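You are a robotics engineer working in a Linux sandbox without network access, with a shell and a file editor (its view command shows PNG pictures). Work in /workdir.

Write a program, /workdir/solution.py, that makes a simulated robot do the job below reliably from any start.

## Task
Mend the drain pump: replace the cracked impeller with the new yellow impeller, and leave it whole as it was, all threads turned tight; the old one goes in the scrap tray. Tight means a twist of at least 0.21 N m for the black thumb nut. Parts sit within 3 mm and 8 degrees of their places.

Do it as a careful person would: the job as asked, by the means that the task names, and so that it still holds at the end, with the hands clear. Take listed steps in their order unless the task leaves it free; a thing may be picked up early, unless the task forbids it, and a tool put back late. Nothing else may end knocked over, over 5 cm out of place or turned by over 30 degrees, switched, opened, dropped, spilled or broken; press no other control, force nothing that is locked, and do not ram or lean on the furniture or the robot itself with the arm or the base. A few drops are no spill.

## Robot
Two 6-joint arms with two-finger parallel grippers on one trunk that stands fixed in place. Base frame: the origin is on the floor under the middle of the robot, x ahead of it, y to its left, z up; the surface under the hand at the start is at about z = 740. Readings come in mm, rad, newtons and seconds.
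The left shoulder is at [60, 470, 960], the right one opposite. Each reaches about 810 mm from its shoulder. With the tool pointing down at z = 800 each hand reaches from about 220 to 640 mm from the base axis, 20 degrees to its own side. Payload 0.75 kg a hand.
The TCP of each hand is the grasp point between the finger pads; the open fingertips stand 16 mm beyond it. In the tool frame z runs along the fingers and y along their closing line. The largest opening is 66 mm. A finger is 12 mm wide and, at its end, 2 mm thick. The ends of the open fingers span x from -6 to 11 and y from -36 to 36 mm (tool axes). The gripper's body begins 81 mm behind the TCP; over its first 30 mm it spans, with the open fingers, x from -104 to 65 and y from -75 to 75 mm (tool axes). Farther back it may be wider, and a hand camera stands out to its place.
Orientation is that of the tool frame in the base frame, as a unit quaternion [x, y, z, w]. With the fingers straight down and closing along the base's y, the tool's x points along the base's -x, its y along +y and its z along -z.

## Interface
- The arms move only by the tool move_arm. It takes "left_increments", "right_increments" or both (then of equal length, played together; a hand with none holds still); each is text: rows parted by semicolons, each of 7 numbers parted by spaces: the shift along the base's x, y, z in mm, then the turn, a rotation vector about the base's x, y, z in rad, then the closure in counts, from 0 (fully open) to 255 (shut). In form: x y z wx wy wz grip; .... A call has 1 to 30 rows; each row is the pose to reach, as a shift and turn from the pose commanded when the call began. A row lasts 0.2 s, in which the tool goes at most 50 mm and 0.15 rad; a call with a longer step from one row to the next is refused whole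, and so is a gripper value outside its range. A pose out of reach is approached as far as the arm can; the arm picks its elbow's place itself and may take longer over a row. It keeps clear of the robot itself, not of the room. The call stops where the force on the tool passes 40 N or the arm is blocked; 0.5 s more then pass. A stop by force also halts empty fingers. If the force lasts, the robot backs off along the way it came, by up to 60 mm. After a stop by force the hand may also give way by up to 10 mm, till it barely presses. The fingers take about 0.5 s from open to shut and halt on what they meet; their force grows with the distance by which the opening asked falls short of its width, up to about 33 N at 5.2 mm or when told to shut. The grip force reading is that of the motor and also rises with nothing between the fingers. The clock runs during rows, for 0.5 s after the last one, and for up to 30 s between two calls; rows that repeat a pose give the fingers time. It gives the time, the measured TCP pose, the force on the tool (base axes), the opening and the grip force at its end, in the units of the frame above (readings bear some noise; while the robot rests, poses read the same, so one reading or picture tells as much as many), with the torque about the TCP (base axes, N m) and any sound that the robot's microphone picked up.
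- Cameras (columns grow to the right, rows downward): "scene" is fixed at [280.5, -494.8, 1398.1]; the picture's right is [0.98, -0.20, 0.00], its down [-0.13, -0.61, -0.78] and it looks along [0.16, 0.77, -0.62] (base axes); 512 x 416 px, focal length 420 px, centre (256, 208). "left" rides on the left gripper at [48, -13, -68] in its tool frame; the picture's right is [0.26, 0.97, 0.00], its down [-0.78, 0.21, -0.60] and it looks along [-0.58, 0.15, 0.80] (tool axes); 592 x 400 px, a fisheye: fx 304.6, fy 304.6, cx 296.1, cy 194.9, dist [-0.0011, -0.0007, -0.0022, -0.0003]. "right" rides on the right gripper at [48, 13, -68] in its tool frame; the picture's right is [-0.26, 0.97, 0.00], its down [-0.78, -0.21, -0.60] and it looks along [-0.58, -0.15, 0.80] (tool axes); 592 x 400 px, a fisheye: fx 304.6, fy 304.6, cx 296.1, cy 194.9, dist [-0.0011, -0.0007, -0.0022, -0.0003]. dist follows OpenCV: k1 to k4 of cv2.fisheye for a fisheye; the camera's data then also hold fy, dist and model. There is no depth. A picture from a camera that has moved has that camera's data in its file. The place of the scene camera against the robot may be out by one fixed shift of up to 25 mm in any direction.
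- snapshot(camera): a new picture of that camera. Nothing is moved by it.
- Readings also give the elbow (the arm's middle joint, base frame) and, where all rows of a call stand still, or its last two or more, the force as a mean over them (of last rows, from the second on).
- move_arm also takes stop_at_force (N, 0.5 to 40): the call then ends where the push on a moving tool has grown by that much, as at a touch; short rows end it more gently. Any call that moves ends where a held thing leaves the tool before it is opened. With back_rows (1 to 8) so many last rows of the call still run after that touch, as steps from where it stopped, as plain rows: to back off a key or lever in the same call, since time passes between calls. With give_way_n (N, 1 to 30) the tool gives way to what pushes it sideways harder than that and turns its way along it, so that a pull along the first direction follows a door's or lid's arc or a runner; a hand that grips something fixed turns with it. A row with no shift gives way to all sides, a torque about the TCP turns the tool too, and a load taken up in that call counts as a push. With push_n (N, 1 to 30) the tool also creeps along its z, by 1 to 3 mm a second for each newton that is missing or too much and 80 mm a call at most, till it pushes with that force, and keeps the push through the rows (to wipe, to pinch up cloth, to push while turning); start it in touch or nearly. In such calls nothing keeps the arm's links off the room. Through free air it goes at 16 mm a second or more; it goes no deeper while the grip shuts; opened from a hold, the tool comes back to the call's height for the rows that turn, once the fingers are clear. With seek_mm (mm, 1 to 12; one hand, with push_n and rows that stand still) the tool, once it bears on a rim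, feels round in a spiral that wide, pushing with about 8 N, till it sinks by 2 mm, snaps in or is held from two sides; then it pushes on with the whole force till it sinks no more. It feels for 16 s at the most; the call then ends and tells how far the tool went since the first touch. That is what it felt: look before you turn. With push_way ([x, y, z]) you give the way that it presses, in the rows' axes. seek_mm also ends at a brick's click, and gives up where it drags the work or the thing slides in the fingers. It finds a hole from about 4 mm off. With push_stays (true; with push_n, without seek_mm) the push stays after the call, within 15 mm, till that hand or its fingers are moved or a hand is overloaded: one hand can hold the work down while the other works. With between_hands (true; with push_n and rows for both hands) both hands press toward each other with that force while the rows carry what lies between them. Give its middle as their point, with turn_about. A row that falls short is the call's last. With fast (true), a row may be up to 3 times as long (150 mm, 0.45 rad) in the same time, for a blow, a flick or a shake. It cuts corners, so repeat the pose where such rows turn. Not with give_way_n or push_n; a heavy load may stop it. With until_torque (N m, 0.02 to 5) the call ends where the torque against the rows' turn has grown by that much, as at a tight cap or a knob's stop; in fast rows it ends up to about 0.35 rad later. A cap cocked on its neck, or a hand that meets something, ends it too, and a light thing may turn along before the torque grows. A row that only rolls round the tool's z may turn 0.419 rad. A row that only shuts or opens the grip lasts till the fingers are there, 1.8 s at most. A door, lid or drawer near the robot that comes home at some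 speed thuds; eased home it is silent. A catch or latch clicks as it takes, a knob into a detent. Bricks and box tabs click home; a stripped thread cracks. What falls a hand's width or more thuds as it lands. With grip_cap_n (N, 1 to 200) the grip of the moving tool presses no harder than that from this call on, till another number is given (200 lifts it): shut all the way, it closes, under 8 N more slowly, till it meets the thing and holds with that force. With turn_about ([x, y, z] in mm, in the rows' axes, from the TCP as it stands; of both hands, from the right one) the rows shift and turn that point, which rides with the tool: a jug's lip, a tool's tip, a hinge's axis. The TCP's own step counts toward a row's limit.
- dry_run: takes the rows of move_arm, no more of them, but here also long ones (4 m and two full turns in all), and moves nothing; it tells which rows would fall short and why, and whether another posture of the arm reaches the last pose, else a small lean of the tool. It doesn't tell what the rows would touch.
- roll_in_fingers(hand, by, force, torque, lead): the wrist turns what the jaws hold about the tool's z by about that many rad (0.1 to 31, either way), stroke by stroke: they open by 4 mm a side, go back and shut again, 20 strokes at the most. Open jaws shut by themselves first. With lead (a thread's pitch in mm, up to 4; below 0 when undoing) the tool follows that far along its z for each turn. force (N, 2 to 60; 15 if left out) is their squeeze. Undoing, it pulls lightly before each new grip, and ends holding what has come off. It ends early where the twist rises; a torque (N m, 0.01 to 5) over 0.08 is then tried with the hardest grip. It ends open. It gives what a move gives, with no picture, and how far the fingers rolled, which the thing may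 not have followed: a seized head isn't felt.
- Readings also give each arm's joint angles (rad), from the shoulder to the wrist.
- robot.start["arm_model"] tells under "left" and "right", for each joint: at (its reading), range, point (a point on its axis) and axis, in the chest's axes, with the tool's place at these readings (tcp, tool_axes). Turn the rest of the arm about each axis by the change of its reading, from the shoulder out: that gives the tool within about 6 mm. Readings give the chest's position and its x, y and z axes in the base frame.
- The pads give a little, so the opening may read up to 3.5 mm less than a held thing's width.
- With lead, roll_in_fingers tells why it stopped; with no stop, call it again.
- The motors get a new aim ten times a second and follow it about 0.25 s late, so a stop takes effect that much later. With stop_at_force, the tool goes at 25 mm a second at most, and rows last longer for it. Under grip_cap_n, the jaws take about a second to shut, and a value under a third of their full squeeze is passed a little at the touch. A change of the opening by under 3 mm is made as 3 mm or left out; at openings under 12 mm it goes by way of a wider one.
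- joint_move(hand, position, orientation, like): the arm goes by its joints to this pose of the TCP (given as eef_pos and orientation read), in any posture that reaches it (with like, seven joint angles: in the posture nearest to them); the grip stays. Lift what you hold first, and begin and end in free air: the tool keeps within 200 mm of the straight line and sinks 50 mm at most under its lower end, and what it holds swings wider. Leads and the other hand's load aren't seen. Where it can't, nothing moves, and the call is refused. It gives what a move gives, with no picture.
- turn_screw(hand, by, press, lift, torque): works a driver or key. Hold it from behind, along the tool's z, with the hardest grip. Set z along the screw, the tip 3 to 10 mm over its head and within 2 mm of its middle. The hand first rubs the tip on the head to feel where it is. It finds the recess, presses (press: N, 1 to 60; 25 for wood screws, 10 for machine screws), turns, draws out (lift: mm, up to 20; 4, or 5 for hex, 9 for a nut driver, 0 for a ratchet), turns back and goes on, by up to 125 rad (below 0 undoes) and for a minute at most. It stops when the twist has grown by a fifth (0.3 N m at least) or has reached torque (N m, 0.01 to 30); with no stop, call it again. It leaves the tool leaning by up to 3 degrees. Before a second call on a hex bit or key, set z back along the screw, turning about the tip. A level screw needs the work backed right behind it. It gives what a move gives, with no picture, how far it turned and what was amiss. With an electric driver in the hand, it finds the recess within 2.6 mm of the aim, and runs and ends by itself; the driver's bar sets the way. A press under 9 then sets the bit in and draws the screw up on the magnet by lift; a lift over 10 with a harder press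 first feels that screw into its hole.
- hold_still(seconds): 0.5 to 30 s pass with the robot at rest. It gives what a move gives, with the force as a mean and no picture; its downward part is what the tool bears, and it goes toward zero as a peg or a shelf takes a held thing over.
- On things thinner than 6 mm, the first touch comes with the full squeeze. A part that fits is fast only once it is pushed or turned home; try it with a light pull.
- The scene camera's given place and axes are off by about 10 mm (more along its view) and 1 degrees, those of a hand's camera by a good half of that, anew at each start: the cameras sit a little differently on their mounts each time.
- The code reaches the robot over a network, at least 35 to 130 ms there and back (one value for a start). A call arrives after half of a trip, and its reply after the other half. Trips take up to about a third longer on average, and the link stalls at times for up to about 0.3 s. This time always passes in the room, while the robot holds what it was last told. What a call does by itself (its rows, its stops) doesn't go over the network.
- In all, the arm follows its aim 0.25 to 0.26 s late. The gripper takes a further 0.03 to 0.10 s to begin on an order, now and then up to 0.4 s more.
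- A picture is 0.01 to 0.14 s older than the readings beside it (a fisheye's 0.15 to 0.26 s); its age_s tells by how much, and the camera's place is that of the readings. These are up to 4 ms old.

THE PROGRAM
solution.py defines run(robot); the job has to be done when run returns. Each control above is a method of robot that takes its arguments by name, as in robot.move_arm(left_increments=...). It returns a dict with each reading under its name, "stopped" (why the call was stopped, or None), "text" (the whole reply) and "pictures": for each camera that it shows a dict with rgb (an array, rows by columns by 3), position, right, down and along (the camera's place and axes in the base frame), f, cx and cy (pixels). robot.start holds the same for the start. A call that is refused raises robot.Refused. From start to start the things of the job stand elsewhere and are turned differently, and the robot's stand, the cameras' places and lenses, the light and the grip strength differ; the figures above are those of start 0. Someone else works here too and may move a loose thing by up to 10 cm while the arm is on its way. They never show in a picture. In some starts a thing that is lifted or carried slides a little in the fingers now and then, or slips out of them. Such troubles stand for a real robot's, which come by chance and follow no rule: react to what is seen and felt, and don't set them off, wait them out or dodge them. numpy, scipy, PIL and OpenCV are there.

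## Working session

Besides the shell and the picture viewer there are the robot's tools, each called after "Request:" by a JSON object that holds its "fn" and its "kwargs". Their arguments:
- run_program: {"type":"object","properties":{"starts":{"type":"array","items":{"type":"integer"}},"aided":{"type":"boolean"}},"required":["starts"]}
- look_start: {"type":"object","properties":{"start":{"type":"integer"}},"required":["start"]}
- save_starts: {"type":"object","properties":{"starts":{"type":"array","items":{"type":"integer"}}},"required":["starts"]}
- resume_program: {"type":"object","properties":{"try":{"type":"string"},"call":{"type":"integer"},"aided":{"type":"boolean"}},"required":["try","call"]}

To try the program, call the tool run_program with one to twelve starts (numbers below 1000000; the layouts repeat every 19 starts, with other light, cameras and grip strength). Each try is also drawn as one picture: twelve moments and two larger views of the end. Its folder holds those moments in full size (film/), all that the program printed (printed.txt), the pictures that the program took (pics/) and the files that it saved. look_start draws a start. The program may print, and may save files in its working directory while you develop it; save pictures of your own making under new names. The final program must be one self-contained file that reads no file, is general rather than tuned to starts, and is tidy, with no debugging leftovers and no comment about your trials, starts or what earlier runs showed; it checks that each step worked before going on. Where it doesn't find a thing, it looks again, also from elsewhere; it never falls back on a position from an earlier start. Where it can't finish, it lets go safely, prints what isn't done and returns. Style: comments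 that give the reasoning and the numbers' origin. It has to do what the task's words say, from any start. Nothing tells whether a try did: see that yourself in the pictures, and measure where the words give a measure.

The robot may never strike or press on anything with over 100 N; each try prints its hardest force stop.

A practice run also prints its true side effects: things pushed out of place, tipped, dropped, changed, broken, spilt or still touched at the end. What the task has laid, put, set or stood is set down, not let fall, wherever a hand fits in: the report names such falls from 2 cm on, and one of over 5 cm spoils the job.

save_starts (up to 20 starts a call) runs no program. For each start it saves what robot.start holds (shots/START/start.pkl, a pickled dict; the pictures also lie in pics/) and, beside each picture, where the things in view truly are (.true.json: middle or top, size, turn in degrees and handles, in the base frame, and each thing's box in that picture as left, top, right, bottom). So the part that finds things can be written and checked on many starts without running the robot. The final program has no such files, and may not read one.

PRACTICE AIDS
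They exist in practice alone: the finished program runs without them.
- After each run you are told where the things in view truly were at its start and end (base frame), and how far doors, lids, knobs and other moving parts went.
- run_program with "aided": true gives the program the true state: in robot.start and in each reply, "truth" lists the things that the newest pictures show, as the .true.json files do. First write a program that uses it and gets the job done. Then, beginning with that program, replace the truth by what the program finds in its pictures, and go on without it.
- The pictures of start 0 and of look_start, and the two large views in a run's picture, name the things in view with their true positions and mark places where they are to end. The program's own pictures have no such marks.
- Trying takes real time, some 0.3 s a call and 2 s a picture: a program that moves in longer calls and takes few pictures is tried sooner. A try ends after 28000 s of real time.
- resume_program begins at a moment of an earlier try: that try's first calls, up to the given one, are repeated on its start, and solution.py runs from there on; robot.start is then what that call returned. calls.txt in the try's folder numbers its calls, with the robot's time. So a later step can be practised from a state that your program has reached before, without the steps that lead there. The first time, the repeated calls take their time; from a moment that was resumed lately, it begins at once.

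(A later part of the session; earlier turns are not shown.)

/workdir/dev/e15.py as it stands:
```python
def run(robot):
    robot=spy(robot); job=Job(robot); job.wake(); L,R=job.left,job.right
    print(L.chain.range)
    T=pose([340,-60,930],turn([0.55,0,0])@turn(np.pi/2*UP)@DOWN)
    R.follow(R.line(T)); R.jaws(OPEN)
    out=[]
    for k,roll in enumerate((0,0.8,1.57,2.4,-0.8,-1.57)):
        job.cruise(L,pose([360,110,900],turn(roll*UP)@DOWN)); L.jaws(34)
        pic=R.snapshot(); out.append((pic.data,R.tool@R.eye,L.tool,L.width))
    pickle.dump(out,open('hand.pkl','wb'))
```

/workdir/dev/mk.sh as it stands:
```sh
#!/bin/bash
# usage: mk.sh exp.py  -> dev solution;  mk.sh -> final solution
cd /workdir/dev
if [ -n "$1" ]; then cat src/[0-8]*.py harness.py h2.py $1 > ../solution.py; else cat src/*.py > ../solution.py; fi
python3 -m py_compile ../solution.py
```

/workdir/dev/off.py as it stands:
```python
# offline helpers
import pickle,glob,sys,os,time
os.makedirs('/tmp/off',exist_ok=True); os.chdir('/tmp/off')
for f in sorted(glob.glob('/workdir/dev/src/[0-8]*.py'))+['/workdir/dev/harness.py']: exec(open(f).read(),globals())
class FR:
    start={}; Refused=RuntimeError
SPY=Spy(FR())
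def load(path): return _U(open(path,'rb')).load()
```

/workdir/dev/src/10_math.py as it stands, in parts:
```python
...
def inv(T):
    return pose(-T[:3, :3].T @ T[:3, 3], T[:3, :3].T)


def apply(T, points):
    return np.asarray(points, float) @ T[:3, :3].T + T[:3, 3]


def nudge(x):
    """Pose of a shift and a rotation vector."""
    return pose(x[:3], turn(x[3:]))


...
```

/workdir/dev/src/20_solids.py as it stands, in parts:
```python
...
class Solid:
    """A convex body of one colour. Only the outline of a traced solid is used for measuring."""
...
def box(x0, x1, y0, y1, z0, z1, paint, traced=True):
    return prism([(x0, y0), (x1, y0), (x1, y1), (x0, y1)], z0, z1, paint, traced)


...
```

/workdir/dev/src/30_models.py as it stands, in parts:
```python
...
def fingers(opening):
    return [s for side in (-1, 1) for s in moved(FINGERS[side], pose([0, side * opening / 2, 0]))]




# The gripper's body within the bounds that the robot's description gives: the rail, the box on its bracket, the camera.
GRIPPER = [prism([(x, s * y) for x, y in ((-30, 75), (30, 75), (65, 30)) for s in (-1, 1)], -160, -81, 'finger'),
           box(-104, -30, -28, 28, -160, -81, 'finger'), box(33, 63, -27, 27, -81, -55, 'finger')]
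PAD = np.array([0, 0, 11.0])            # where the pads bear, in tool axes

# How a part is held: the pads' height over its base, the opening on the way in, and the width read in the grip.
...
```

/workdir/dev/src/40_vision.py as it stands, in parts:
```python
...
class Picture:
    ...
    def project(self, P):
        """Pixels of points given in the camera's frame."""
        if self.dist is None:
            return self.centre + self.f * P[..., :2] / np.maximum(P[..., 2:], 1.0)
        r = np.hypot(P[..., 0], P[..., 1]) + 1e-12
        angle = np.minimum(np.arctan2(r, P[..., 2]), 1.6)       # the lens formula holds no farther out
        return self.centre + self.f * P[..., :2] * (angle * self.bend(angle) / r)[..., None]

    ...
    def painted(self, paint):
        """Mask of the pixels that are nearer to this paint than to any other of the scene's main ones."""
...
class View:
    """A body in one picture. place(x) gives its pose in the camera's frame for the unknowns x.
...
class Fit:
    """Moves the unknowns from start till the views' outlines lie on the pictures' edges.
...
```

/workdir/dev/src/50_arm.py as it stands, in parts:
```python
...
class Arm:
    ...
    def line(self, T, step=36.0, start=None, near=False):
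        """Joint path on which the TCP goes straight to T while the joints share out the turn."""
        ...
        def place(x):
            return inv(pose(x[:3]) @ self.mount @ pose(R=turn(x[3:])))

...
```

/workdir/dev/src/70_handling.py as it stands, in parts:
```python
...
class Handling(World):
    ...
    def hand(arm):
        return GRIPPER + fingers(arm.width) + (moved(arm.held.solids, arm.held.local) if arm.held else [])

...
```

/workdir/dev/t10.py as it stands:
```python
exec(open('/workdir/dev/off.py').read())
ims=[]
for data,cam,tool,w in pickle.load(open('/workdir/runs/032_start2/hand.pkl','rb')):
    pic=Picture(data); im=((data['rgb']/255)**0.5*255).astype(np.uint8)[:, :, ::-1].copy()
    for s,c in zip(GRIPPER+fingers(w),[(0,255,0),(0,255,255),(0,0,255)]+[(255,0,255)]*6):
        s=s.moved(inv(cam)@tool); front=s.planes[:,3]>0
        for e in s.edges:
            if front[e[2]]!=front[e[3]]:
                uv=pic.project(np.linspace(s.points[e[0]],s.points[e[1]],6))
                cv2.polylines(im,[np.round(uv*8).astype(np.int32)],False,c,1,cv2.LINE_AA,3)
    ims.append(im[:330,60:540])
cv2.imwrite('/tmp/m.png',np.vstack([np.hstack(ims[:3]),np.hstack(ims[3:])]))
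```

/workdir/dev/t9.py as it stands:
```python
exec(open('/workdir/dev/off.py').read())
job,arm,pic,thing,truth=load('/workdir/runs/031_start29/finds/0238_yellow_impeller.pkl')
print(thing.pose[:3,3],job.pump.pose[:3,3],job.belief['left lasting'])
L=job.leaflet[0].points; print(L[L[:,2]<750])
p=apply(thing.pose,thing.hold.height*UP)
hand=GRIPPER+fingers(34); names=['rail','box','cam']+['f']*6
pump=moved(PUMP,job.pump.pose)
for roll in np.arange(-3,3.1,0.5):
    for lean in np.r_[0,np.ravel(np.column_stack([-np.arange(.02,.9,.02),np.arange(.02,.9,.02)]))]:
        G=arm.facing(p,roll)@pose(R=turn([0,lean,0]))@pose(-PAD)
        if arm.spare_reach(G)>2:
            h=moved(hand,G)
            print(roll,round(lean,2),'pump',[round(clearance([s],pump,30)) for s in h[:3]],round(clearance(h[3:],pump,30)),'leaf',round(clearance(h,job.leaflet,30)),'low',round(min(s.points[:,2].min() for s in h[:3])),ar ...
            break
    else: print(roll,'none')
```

View /tmp/m.png

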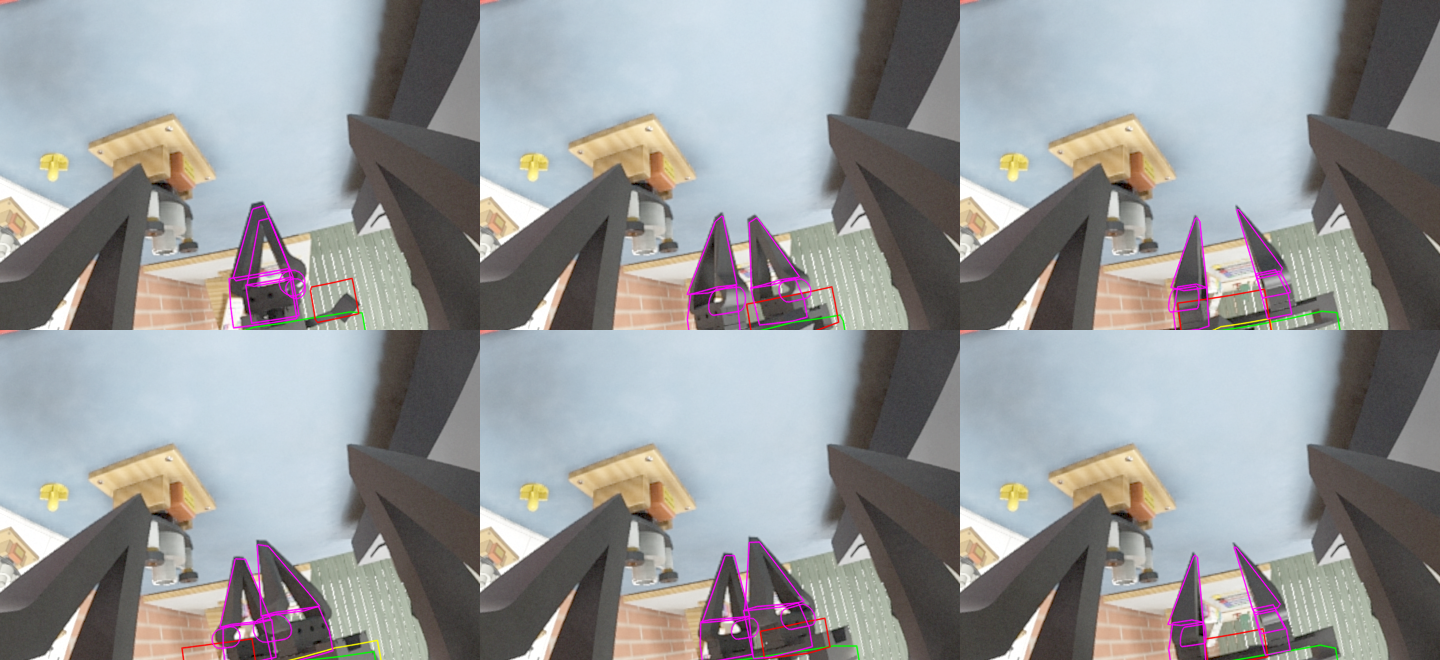

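```bash
cd /workdir/dev; sed -i 's/\[340,-60,930\],turn(\[0.55/[320,-50,890],turn([0.8/; s/\[360,110,900\]/[320,110,810]/' e15.py; sed -i 's/job.cruise(L,\(pose.*DOWN)\)); L.jaws/L.follow(L.line(\1)); L.jaws/; s/    print(L.chain.range)/    job.cruise(L,pose([320,110,810],DOWN))/' e15.py; cat e15.py; ./mk.sh e15.py
```

```text
def run(robot):
    robot=spy(robot); job=Job(robot); job.wake(); L,R=job.left,job.right
    job.cruise(L,pose([320,110,810],DOWN))
    T=pose([320,-50,890],turn([0.8,0,0])@turn(np.pi/2*UP)@DOWN)
    R.follow(R.line(T)); R.jaws(OPEN)
    out=[]
    for k,roll in enumerate((0,0.8,1.57,2.4,-0.8,-1.57)):
        L.follow(L.line(pose([320,110,810],turn(roll*UP)@DOWN))); L.jaws(34)
        pic=R.snapshot(); out.append((pic.data,R.tool@R.eye,L.tool,L.width))
    pickle.dump(out,open('hand.pkl','wb'))
```

Request:
{"fn": "run_program", "kwargs": {"starts": [2], "aided": true}}

```text
start 2: the program ran to its end; ended at 69 s after 52 calls; force stops 0; side effects: none; picture: runs/033_start2/film.png
truly, at the start (base frame, mm): yellow impeller middle [619.0, 124.0, 754.0], turned -129.0 degrees; pump housing middle [506.0, 200.0, 846.0], turned -90.0 degrees; black thumb nut middle [478.0, 254.0, 856.0], turned -90.0 degrees; black thumb nut middle [478.0, 146.0, 856.0], turned -90.0 degrees; drain scrap top [460.0, -163.0, 744.0], turned -117.0 degrees; scrap tray middle [460.0, -163.0, 755.0], turned -117.0 degrees
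truly, at the end (base frame, mm): yellow impeller middle [619.0, 124.0, 754.0], turned -129.0 degrees; pump housing middle [506.0, 200.0, 846.0], turned -90.0 degrees; black thumb nut middle [478.0, 254.0, 856.0], turned -90.0 degrees; black thumb nut middle [478.0, 146.0, 856.0], turned -90.0 degrees; drain scrap top [460.0, -163.0, 744.0], turned -117.0 degrees; scrap tray middle [460.0, -163.0, 755.0], turned -117.0 degrees
```

```bash
cd /workdir/dev; ./mk.sh; sed -i 's/032_start2/033_start2/; s/im\[:330,60:540\]/im[40:400,60:540][::-1,::-1]/' t10.py; python3 t10.py
```

```text
(no output)
```

View /tmp/m.png

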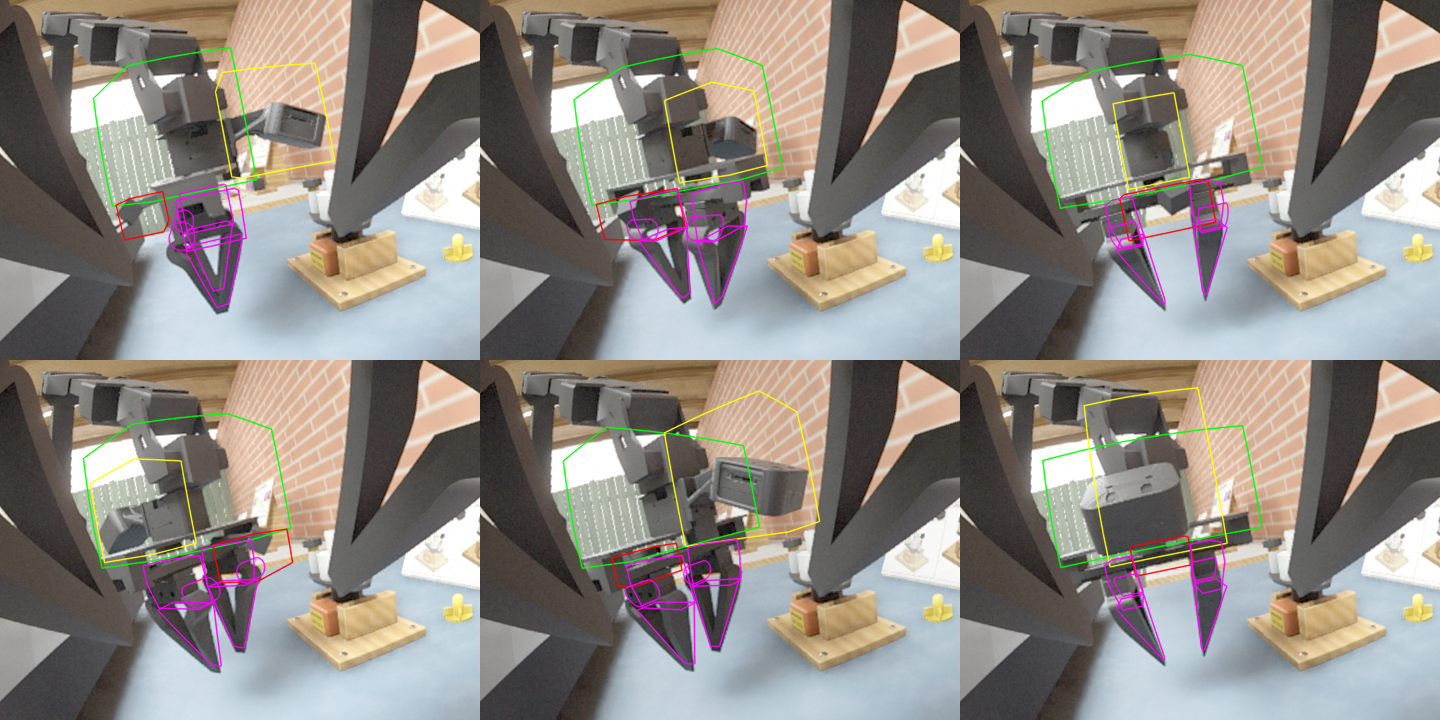

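```bash
cd /workdir/dev; cat > t11.py <<'EOF'
exec(open('/workdir/dev/off.py').read())
D=pickle.load(open('/workdir/runs/033_start2/hand.pkl','rb'))
pics=[Picture(d[0]) for d in D]
views=[View(p,fingers(d[3]),(lambda x,d=d: nudge(x)@inv(d[1])@d[2])) for p,d in zip(pics,D)]
fit=Fit(views,np.zeros(6),np.zeros(6),np.diag([8,8,8,.05,.05,.05]),(12,8,5,3,2,2)); print(fit.share,fit.x)
def ortho(k,plane,off,lo,hi,sc=3.2):
    a=np.arange(lo,hi,1/sc); z=np.arange(-200,25,1/sc); A,Z=np.meshgrid(a,z)
    P=np.stack([A,0*A+off,Z] if plane=='x' else [0*A+off,A,Z],-1)
    uv=pics[k].project(apply(views[k].place(fit.x),P)).astype(np.float32)
    im=cv2.remap(((D[k][0]['rgb']/255)**0.5*255).astype(np.uint8)[:,:,::-1].copy(),uv,None,cv2.INTER_CUBIC)
    for v in range(-200,200,20):
        if lo<v<hi: u=int((v-lo)*sc); cv2.line(im,(u,0),(u,im.shape[0]),(0,0,255) if v==0 else (0,200,0),1); cv2.putText(im,str(v),(u+1,im.shape[0]-4),0,.35,(255,0,0),1)
        if -200<v<25: u=int((v+200)*sc); cv2.line(im,(0,u),(im.shape[1],u),(0,200,0),1); cv2.putText(im,str(v),(1,u-2),0,.35,(255,0,0),1)
    print(k,inv(views[k].place(fit.x))[:3,3])
    return im
cv2.imwrite('/tmp/m.png',np.hstack([ortho(0,'x',0,-125,85),ortho(2,'y',0,-95,95)]))
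cv2.imwrite('/tmp/m2.png',np.hstack([ortho(5,'y',-95,-95,95),ortho(2,'y',52,-95,95)]))
EOF
python3 t11.py
```

```text
0.8743589743589744 [ 15.05 -13.04  -5.34  -0.03  -0.05  -0.04]
0 [ -12.86 -237.62 -100.59]
2 [ 238.27  -11.76 -101.72]
5 [-238.95   11.18 -102.35]
2 [ 238.27  -11.76 -101.72]
```

View /tmp/m.png

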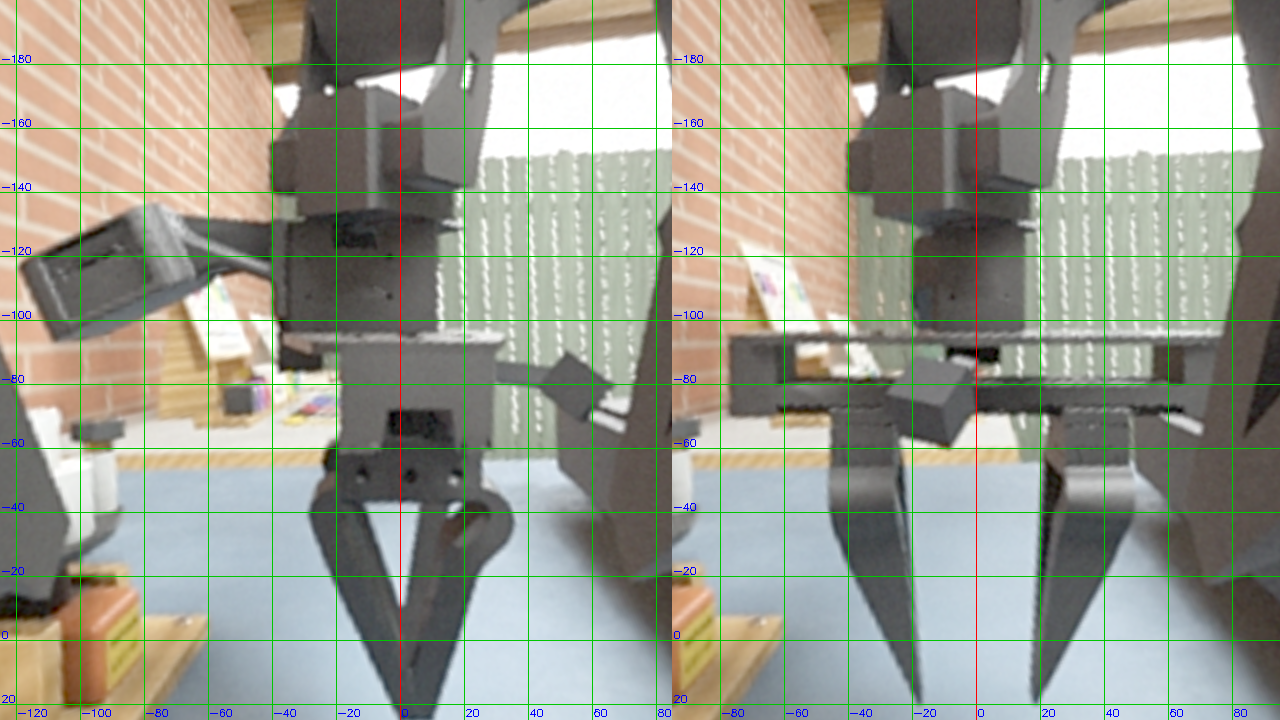

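View /tmp/m2.png

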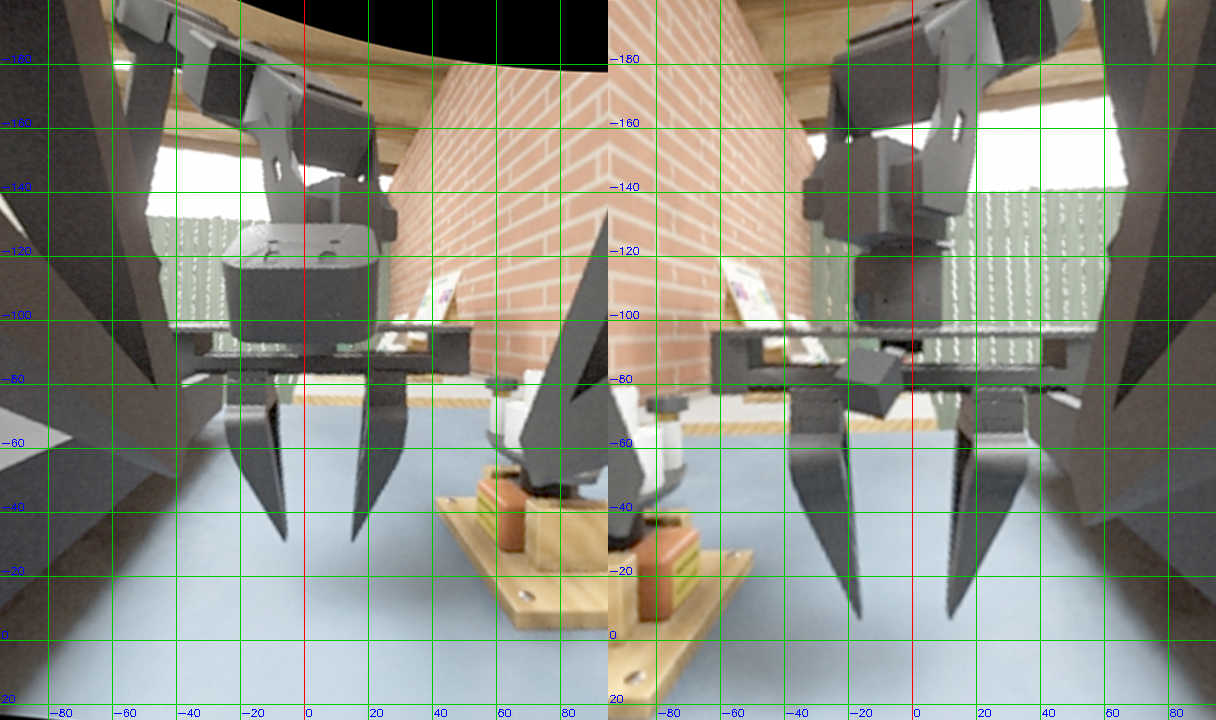

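```bash
cd /workdir/dev; python3 - <<'EOF'
p='src/30_models.py'; s=open(p).read()
a=s.index("\n\n\n\n# The gripper's body within"); b=s.index("PAD = np.array")
s=s[:a]+'''

# The rest of the hand, as the other hand's camera shows it: rail, body and wrist, the box on its bracket, the fisheye.
GRIPPER = [box(-20, 20, -75, 75, -97, -72, 'finger'), box(-40, 35, -38, 38, -235, -97, 'finger'),
           Solid([(x, y, z) for x, z in ((-40, -113), (-99, -93), (-109, -117), (-75, -135), (-40, -131))
                  for y in (-24, 24)], 'finger'),
           Solid([(x, y, z) for x, z in ((20, -79), (44, -70), (58, -66), (67, -79), (53, -90), (20, -87))
                  for y in (-25, 25)], 'finger')]
'''+s[b:]
open(p,'w').write(s)
EOF
sed -i "s/h\[:3\]/h[:4]/g; s/h\[3:\]/h[4:]/" t9.py; python3 t9.py | tail -13; ls /workdir/runs/030_*/drops | grep -c pkl; grep -h DROP /workdir/runs/030_*/log.txt | sed 's/array(//g; s/)//g; s/  */ /g' | cut -c1-150 | head -70
```

```text
-3.0 0.44 pump [30, 21, -13, 30] 24 leaf 30 low 812 [ 0.5   1.14  0.71 -0.09  0.87 -2.91]
-2.5 0.6 pump [8, 6, -20, 30] 11 leaf 30 low 790 [ 0.6   1.15  0.73 -0.53  0.88 -2.08]
-2.0 none
-1.5 none
-1.0 none
-0.5 -0.52 pump [4, 18, 30, 7] 0 leaf 30 low 799 [ 0.39  1.14  0.72  0.37  0.88 -0.74]
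0.0 -0.42 pump [30, 27, 30, -9] 17 leaf 30 low 807 [0.48 1.15 0.67 0.   0.91 0.03]
0.5 -0.52 pump [24, 17, 30, -14] 19 leaf 30 low 799 [ 0.56  1.15  0.72 -0.36  0.88  0.79]
1.0 none
1.5 none
2.0 none
2.5 0.6 pump [-2, 11, 6, 30] 4 leaf 30 low 790 [0.35 1.15 0.73 0.54 0.88 2.14]
3.0 0.44 pump [28, 22, -9, 30] 16 leaf 30 low 812 [0.46 1.14 0.71 0.09 0.87 2.96]
224
DROP first thumb nut from [-10. 183. 83.] [('black', [-14., 195., 8.], 47.0, 0, ('black', [-14., -45., 116.], -90.0, 0]
DROP second thumb nut from [-106. 49. 143.] [('black', [-14., 195., 8.], 47.0, 0, ('black', [-139., -157., 8.], -53.0, 180]
DROP pump housing from [ 3. 173. 141.] [('pump ', [ 39., 182., 28.], -97.0, 0]
DROP cracked impeller from [ 20. 188. 83.] [('crack', [-94., 323., 13.], 49.0, 123]
DROP first thumb nut from [-10. 70. 142.] [('black', [ -1., 229., 19.], -37.0, 125, ('black', [-11., -57., 116.], -90.0, 0]
DROP second thumb nut from [-56. -35. 143.] [('black', [ -1., 229., 19.], -37.0, 125, ('black', [-11., -57., 116.], -90.0, 0]
DROP pump housing from [-192. 7. 143.] [('pump ', [ 18., -3., 106.], -90.0, 0]
DROP cracked impeller from [-34. -6. 134.] []
DROP yellow impeller from [120. -77. 110.] [('yello', [131., -79., 14.], -129.0, 0]
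DROP first thumb nut from [-15. 164. 146.] [('black', [-17., 159., 8.], 28.0, 0, ('black', [-14., -59., 116.], -90.0, 0]
DROP second thumb nut from [-91. 27. 151.] [('black', [-16., 159., 8.], 28.0, 0, ('black', [-116., -38., 11.], -149.0, 42]
DROP pump housing from [ -6. 134. 143.] [('pump ', [ 15., 171., 33.], -119.0, 18]
DROP cracked impeller from [ 16. 182. 134.] [('crack', [137., 243., 14.], -48.0, 0]
DROP yellow impeller from [-68. -15. 115.] [('yello', [-122., -34., 13.], 16.0, 123]
DROP first thumb nut from [-10. 103. 142.] [('black', [ -7., 110., 8.], 17.0, 0, ('black', [ -8., -48., 116.], -90.0, 0]
DROP second thumb nut from [-162. 14. 77.] [('black', [ -7., 111., 8.], 17.0, 0, ('black', [-157., 21., 8.], 14.0, 0]
DROP pump housing from [-50. 2. 142.] [('pump ', [-211., 8., 22.], -94.0, 133]
DROP cracked impeller from [-52. -1. 157.] [('crack', [-141., 11., 14.], -102.0, 0]
DROP yellow impeller from [ -93. -112. 119.] [('yello', [ -88., -106., 14.], 0.0, 0]
DROP first thumb nut from [ -6. 92. 142.] [('black', [-16., 267., 21.], -16.0, 157, ('black', [-17., -54., 116.], -90.0, 0]
DROP second thumb nut from [-23. -40. 148.] [('black', [-16., 267., 21.], -16.0, 157, ('black', [-17., -54., 116.], -90.0, 0]
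DROP pump housing from [ 0. 127. 142.] [('pump ', [ 11., -0., 106.], -90.0, 0]
DROP cracked impeller from [ 14. 55. 161.] []
DROP yellow impeller from [-167. -0. 116.] [('yello', [-185., -3., 14.], -126.0, 0]
DROP first thumb nut from [-10. 130. 147.] [('black', [ 3., 136., 8.], 46.0, 0, ('black', [ 1., -47., 116.], -90.0, 0]
DROP second thumb nut from [-96. 12. 146.] [('black', [ 4., 136., 8.], 46.0, 0, ('black', [-80., -54., 14.], 162.0, 90]
DROP pump housing from [-72. 38. 143.] [('pump ', [-142., 68., 45.], -74.0, 90]
DROP cracked impeller from [-68. 22. 136.] [('crack', [-85., -43., 13.], -75.0, 123]
DROP first thumb nut from [ -6. 82. 150.] [('black', [ 3., 92., 20.], 34.0, 0, ('black', [ -3., -43., 116.], -90.0, 0]
DROP second thumb nut from [-149. 105. 63.] [('black', [ 4., 93., 20.], 34.0, 0, ('black', [-141., 115., 8.], 34.0, 0]
DROP pump housing from [ -1. 2. 144.] [('pump ', [102., 68., 41.], -72.0, 118]
DROP cracked impeller from [ 17. -7. 140.] [('crack', [138., -82., 14.], 23.0, 0]
DROP first thumb nut from [ -5. 177. 143.] [('black', [ -3., 189., 8.], 34.0, 0, ('black', [ -9., -43., 116.], -90.0, 0]
DROP second thumb nut from [-70. -54. 147.] [('black', [ -3., 189., 8.], 34.0, 0, ('black', [ 205., -447., -726.], 7.0, 90]
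DROP pump housing from [ -4. 54. 142.] [('pump ', [ 4., 64., 103.], -100.0, 22]
DROP cracked impeller from [ 15. 13. 145.] [('crack', [114., -2., 24.], -73.0, 47]
DROP yellow impeller from [-38. 7. 117.] [('yello', [-215., 58., 14.], -32.0, 0]
DROP first thumb nut from [ -5. 185. 73.] [('black', [ 4., 189., 8.], 45.0, 0, ('black', [ -1., -50., 116.], -90.0, 0]
DROP second thumb nut from [-155. 64. 84.] [('black', [ 5., 189., 8.], 45.0, 0, ('black', [-131., 73., 11.], 15.0, 42]
DROP pump housing from [-54. 19. 146.] [('pump ', [-184., 32., 45.], -85.0, 90]
DROP cracked impeller from [ 16. 113. 171.] [('crack', [ 61., 169., 14.], -175.0, 0]
DROP yellow impeller from [-23. -24. 115.] [('yello', [-90., -44., 14.], -141.0, 0]
DROP first thumb nut from [-10. 130. 146.] [('black', [ -3., 140., 8.], 37.0, 0, ('black', [ -5., -43., 116.], -90.0, 0]
DROP second thumb nut from [-159. 17. 51.] [('black', [ -3., 140., 8.], 37.0, 0, ('black', [-152., 28., 8.], 28.0, 0]
DROP pump housing from [-178. 15. 145.] [('pump ', [-256., 42., 45.], -90.0, 90]
DROP cracked impeller from [-91. 7. 147.] [('crack', [-92., 30., 13.], -166.0, 123]
DROP yellow impeller from [-42. -52. 116.] [('yello', [-96., -16., 14.], 53.0, 0]
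DROP first thumb nut from [ -5. 146. 147.] [('black', [ 4., 155., 8.], 38.0, 0, ('black', [ -8., -41., 116.], -90.0, 0]
DROP second thumb nut from [-104. 35. 141.] [('black', [ 4., 155., 8.], 38.0, 0, ('black', [ -63., -224., 14.], -42.0, 90]
DROP pump housing from [-180. 117. 147.] [('pump ', [-126., 133., 28.], -39.0, 0]
DROP cracked impeller from [ 6. 58. 166.] [('crack', [ 73., 128., 14.], -135.0, 0]
DROP yellow impeller from [-125. -22. 117.] [('yello', [-122., -11., 14.], 90.0, 0]
DROP first thumb nut from [-10. 134. 147.] [('black', [ 16., 140., 14.], 55.0, 90, ('black', [ 1., -39., 116.], -90.0, 0]
DROP second thumb nut from [-104. 62. 149.] [('black', [ 16., 140., 14.], 55.0, 90, ('black', [-91., 78., 8.], 31.0, 0]
DROP pump housing from [ 1. 51. 146.] [('pump ', [133., 308., 28.], -40.0, 0]
DROP cracked impeller from [ 17. 57. 151.] [('crack', [124., 92., 13.], -115.0, 123]
```

```bash
cd /workdir/dev; cat > t12.py <<'EOF'
exec(open('/workdir/dev/off.py').read())
ims=[]
for f in sorted(glob.glob('/workdir/runs/030_start21/drops/*.pkl'))[:16:2]:
    job,arm,data,thing,truth=load(f)
    print(f[-30:],[(t['name'][:5],t['centre'],t['tilt']) for t in truth if 'tilt' in t and 'leaf' not in t['name']])
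    ims.append(cv2.resize(data['rgb'][:,:,::-1],None,fx=.6,fy=.6,interpolation=cv2.INTER_AREA))
cv2.imwrite('/tmp/m.png',np.vstack([np.hstack(ims[:4]),np.hstack(ims[4:])]))
EOF
python3 t12.py | cut -c1-260
```

```text
drops/0102_first_thumb_nut.pkl [('yello', [619.0, 124.0, 754.0], 0), ('pump ', [506.0, 200.0, 846.0], 0), ('black', [488.0, 432.0, 759.0], 125), ('black', [478.0, 146.0, 856.0], 0), ('scrap', [460.0, -163.0, 755.0], 0)]
drops/0108_first_thumb_nut.pkl [('yello', [619.0, 124.0, 754.0], 0), ('pump ', [506.0, 200.0, 846.0], 0), ('black', [488.0, 432.0, 759.0], 125), ('black', [478.0, 146.0, 856.0], 0), ('scrap', [460.0, -163.0, 755.0], 0)]
rops/0163_second_thumb_nut.pkl [('yello', [619.0, 124.0, 754.0], 0), ('pump ', [506.0, 200.0, 846.0], 0), ('black', [488.0, 432.0, 759.0], 125), ('black', [478.0, 146.0, 856.0], 0), ('scrap', [460.0, -163.0, 755.0], 0)]
rops/0169_second_thumb_nut.pkl [('yello', [619.0, 124.0, 754.0], 0), ('pump ', [506.0, 200.0, 846.0], 0), ('black', [488.0, 432.0, 759.0], 125), ('black', [478.0, 146.0, 856.0], 0), ('scrap', [460.0, -163.0, 755.0], 0)]
21/drops/0196_pump_housing.pkl [('yello', [619.0, 124.0, 754.0], 0), ('pump ', [506.0, 200.0, 846.0], 0), ('black', [488.0, 432.0, 759.0], 125), ('black', [478.0, 146.0, 856.0], 0), ('scrap', [460.0, -163.0, 755.0], 0)]
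21/drops/0202_pump_housing.pkl [('yello', [619.0, 124.0, 754.0], 0), ('pump ', [506.0, 200.0, 846.0], 0), ('black', [488.0, 432.0, 759.0], 125), ('black', [478.0, 146.0, 856.0], 0), ('scrap', [460.0, -163.0, 755.0], 0)]
rops/0225_cracked_impeller.pkl [('yello', [619.0, 124.0, 754.0], 0), ('pump ', [506.0, 200.0, 846.0], 0), ('black', [488.0, 432.0, 759.0], 125), ('black', [478.0, 146.0, 856.0], 0), ('scrap', [460.0, -163.0, 755.0], 0)]
rops/0231_cracked_impeller.pkl [('yello', [619.0, 124.0, 754.0], 0), ('pump ', [506.0, 200.0, 846.0], 0), ('black', [488.0, 432.0, 759.0], 125), ('black', [478.0, 146.0, 856.0], 0), ('scrap', [460.0, -163.0, 755.0], 0)]
```

View /tmp/m.png

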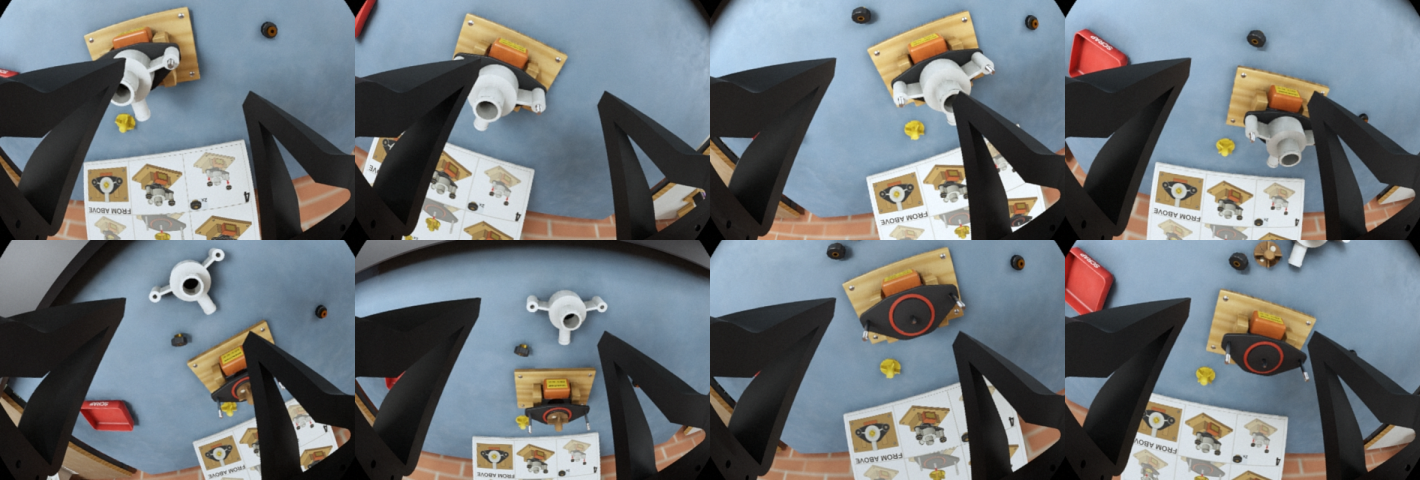

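```bash
cd /workdir/dev; ls /workdir/runs/025_start6/ /workdir/runs/030_start6/drops | tr '\n' ' '; cat > t13.py <<'EOF'
exec(open('/workdir/dev/off.py').read())
ims=[]
for f in sorted(glob.glob('/workdir/runs/030_start*/drops/*housing.pkl'))[::4]:
    job,arm,data,thing,truth=load(f); pic=Picture(data)
    print(f[18:28],pic.bench)
    im=data['rgb'][:,:,::-1].copy(); m=pic.painted('white')
    cs,_=cv2.findContours(m.astype(np.uint8),cv2.RETR_LIST,cv2.CHAIN_APPROX_NONE); cv2.drawContours(im,cs,-1,(255,0,255),1)
    ims.append(cv2.resize(im,None,fx=.6,fy=.6,interpolation=cv2.INTER_AREA))
cv2.imwrite('/tmp/m.png',np.vstack([np.hstack(ims[k:k+4]) for k in (0,4,8)]))
EOF
python3 t13.py | cut -c1-260
```

```text
/workdir/runs/025_start6/: calls.txt ck_0.pkl ck_1.pkl ck_2.pkl ck_3.pkl ck_4.pkl ck_5.pkl ck_6.pkl ck_7.pkl film film.png fit log.txt obs pics printed.txt solution.py  /workdir/runs/030_start6/drops: 0083_first_thumb_nut.pkl 0086_first_thumb_nut.pkl 0089_first_thumb_nut.pkl 0092_first_thumb_nut.pkl 0160_second_thumb_nut.pkl 0163_second_thumb_nut.pkl 0166_second_thumb_nut.pkl 0169_second_thumb_nut.pkl 0191_pump_housing.pkl 0194_pump_housing.pkl 0197_pump_housing.pkl 0200_pump_housing.pkl 0224_cracked_impeller.pkl 0227_cracked_impeller.pkl 0230_cracked_impeller.pkl 0233_cracked_impeller.pkl start20/dr [135.67 -42.     2.  ]
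start21/dr [145.  -41.    1.5]
start22/dr [152.67 -39.     2.  ]
start23/dr [131. -20.   3.]
start24/dr [150.33 -35.     2.  ]
start27/dr [189.  -43.    1.5]
start30/dr [147.  -39.    5.5]
start32/dr [159. -49.   4.]
start33/dr [148.  -39.    4.5]
start35/dr [161.  -24.    3.5]
start37/dr [133.67 -30.    -1.5 ]
start6/dro [158.67 -17.     2.5 ]
```

View /tmp/m.png

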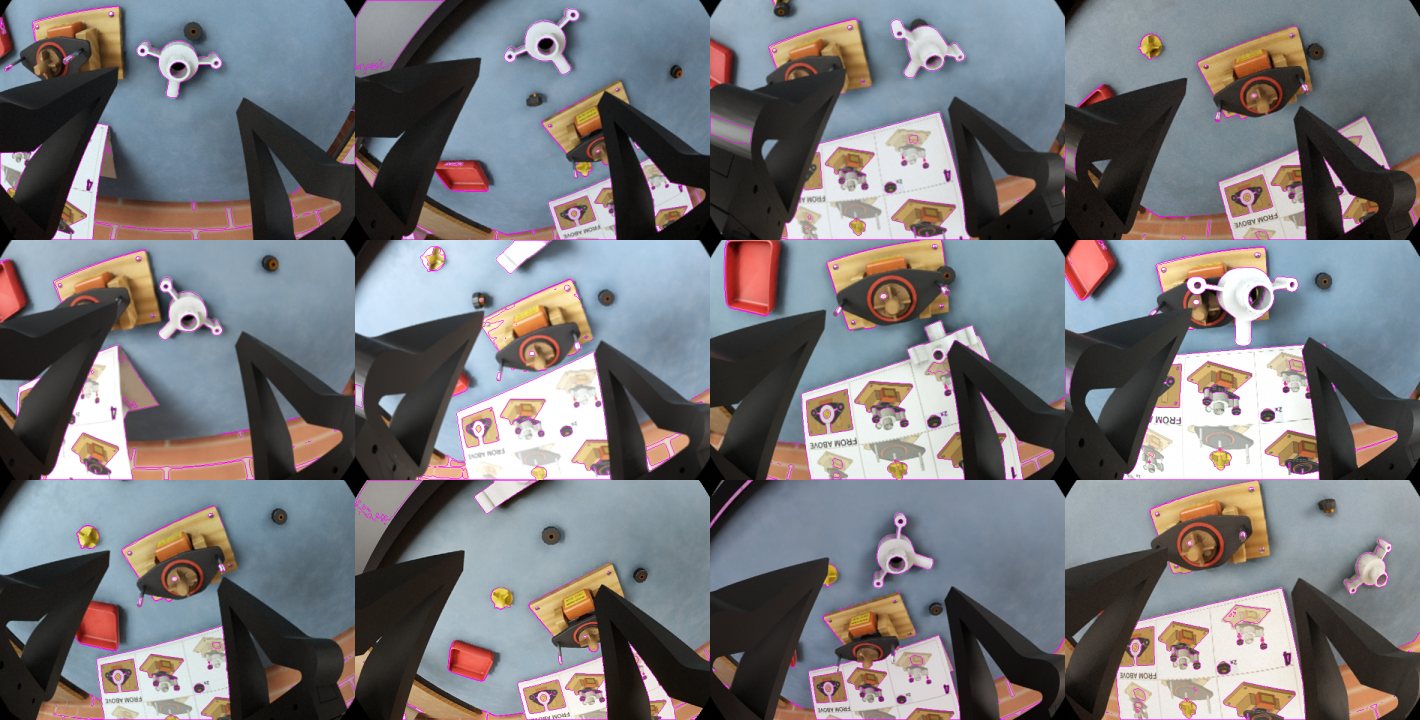

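```bash
cd /workdir/dev; grep -E '^(>|!|===)' /workdir/runs/025_start6/log.txt | grep -A8 'step 7' | cut -c1-200; ls /workdir/runs/025_start6/pics | grep png | tail -75 | head -12 | tr '\n' ' '; grep -c . /workdir/runs/025_start6/calls.txt
```

```text
=== step 7 put the housing back
> #329 (1) travel left  ->  
> #332 (2) look left ->  
> #332 (0) find left  pump housing -> False [('pump hous', [418.0, 484.0, 768.0], -60.0, 0)]
> #333 (1) travel left  ->  
> #336 (2) look left ->  
> #336 (0) find left  pump housing -> False [('pump hous', [418.0, 484.0, 768.0], -60.0, 0)]
> #337 (1) travel left  ->  
> #340 (2) look left ->  
000_left.png 000_right.png 000_scene.png 007_right.png 010_right.png 014_right.png 020_left.png 023_left.png 027_left.png 033_left.png 037_left.png 041_left.png 428
```

```bash
cd /workdir/dev; ls /workdir/runs/025_start6/pics | grep png | tail -22 | tr '\n' ' '; cat > t14.py <<'EOF'
exec(open('/workdir/dev/off.py').read())
import json
ims=[]
fs=[f for f in sorted(glob.glob('/workdir/runs/025_start6/pics/*left.png')) if int(os.path.basename(f)[:3])>=330][:4]
for f in fs:
    d=json.load(open(f[:-3]+'json')); d['rgb']=cv2.imread(f)[:,:,::-1]
    d.setdefault('dist',[0,0,0,0]); 
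    pic=Picture(d); print(f[-14:],pic.bench)
    im=d['rgb'][:,:,::-1].copy(); m=pic.painted('white')
    cs,_=cv2.findContours(m.astype(np.uint8),cv2.RETR_LIST,cv2.CHAIN_APPROX_NONE); cv2.drawContours(im,cs,-1,(255,0,255),1)
    ims.append(im)
cv2.imwrite('/tmp/m.png',np.vstack([np.hstack(ims[k:k+2]) for k in (0,2)]))
EOF
python3 t14.py
```

```text
367_left.png 373_left.png 378_left.png 382_left.png 386_left.png 390_left.png 398_left.png 402_left.png 406_left.png 414_left.png 418_left.png 422_left.png 426_left.png 434_left.png 438_left.png 442_left.png 449_left.png 454_left.png 458_left.png 465_left.png 469_left.png 474_left.png s/344_left.png [162.33 -16.     2.  ]
s/347_left.png [167. -17.   2.]
s/367_left.png [179.  -18.    2.5]
s/373_left.png [145.67 -16.     2.  ]
```

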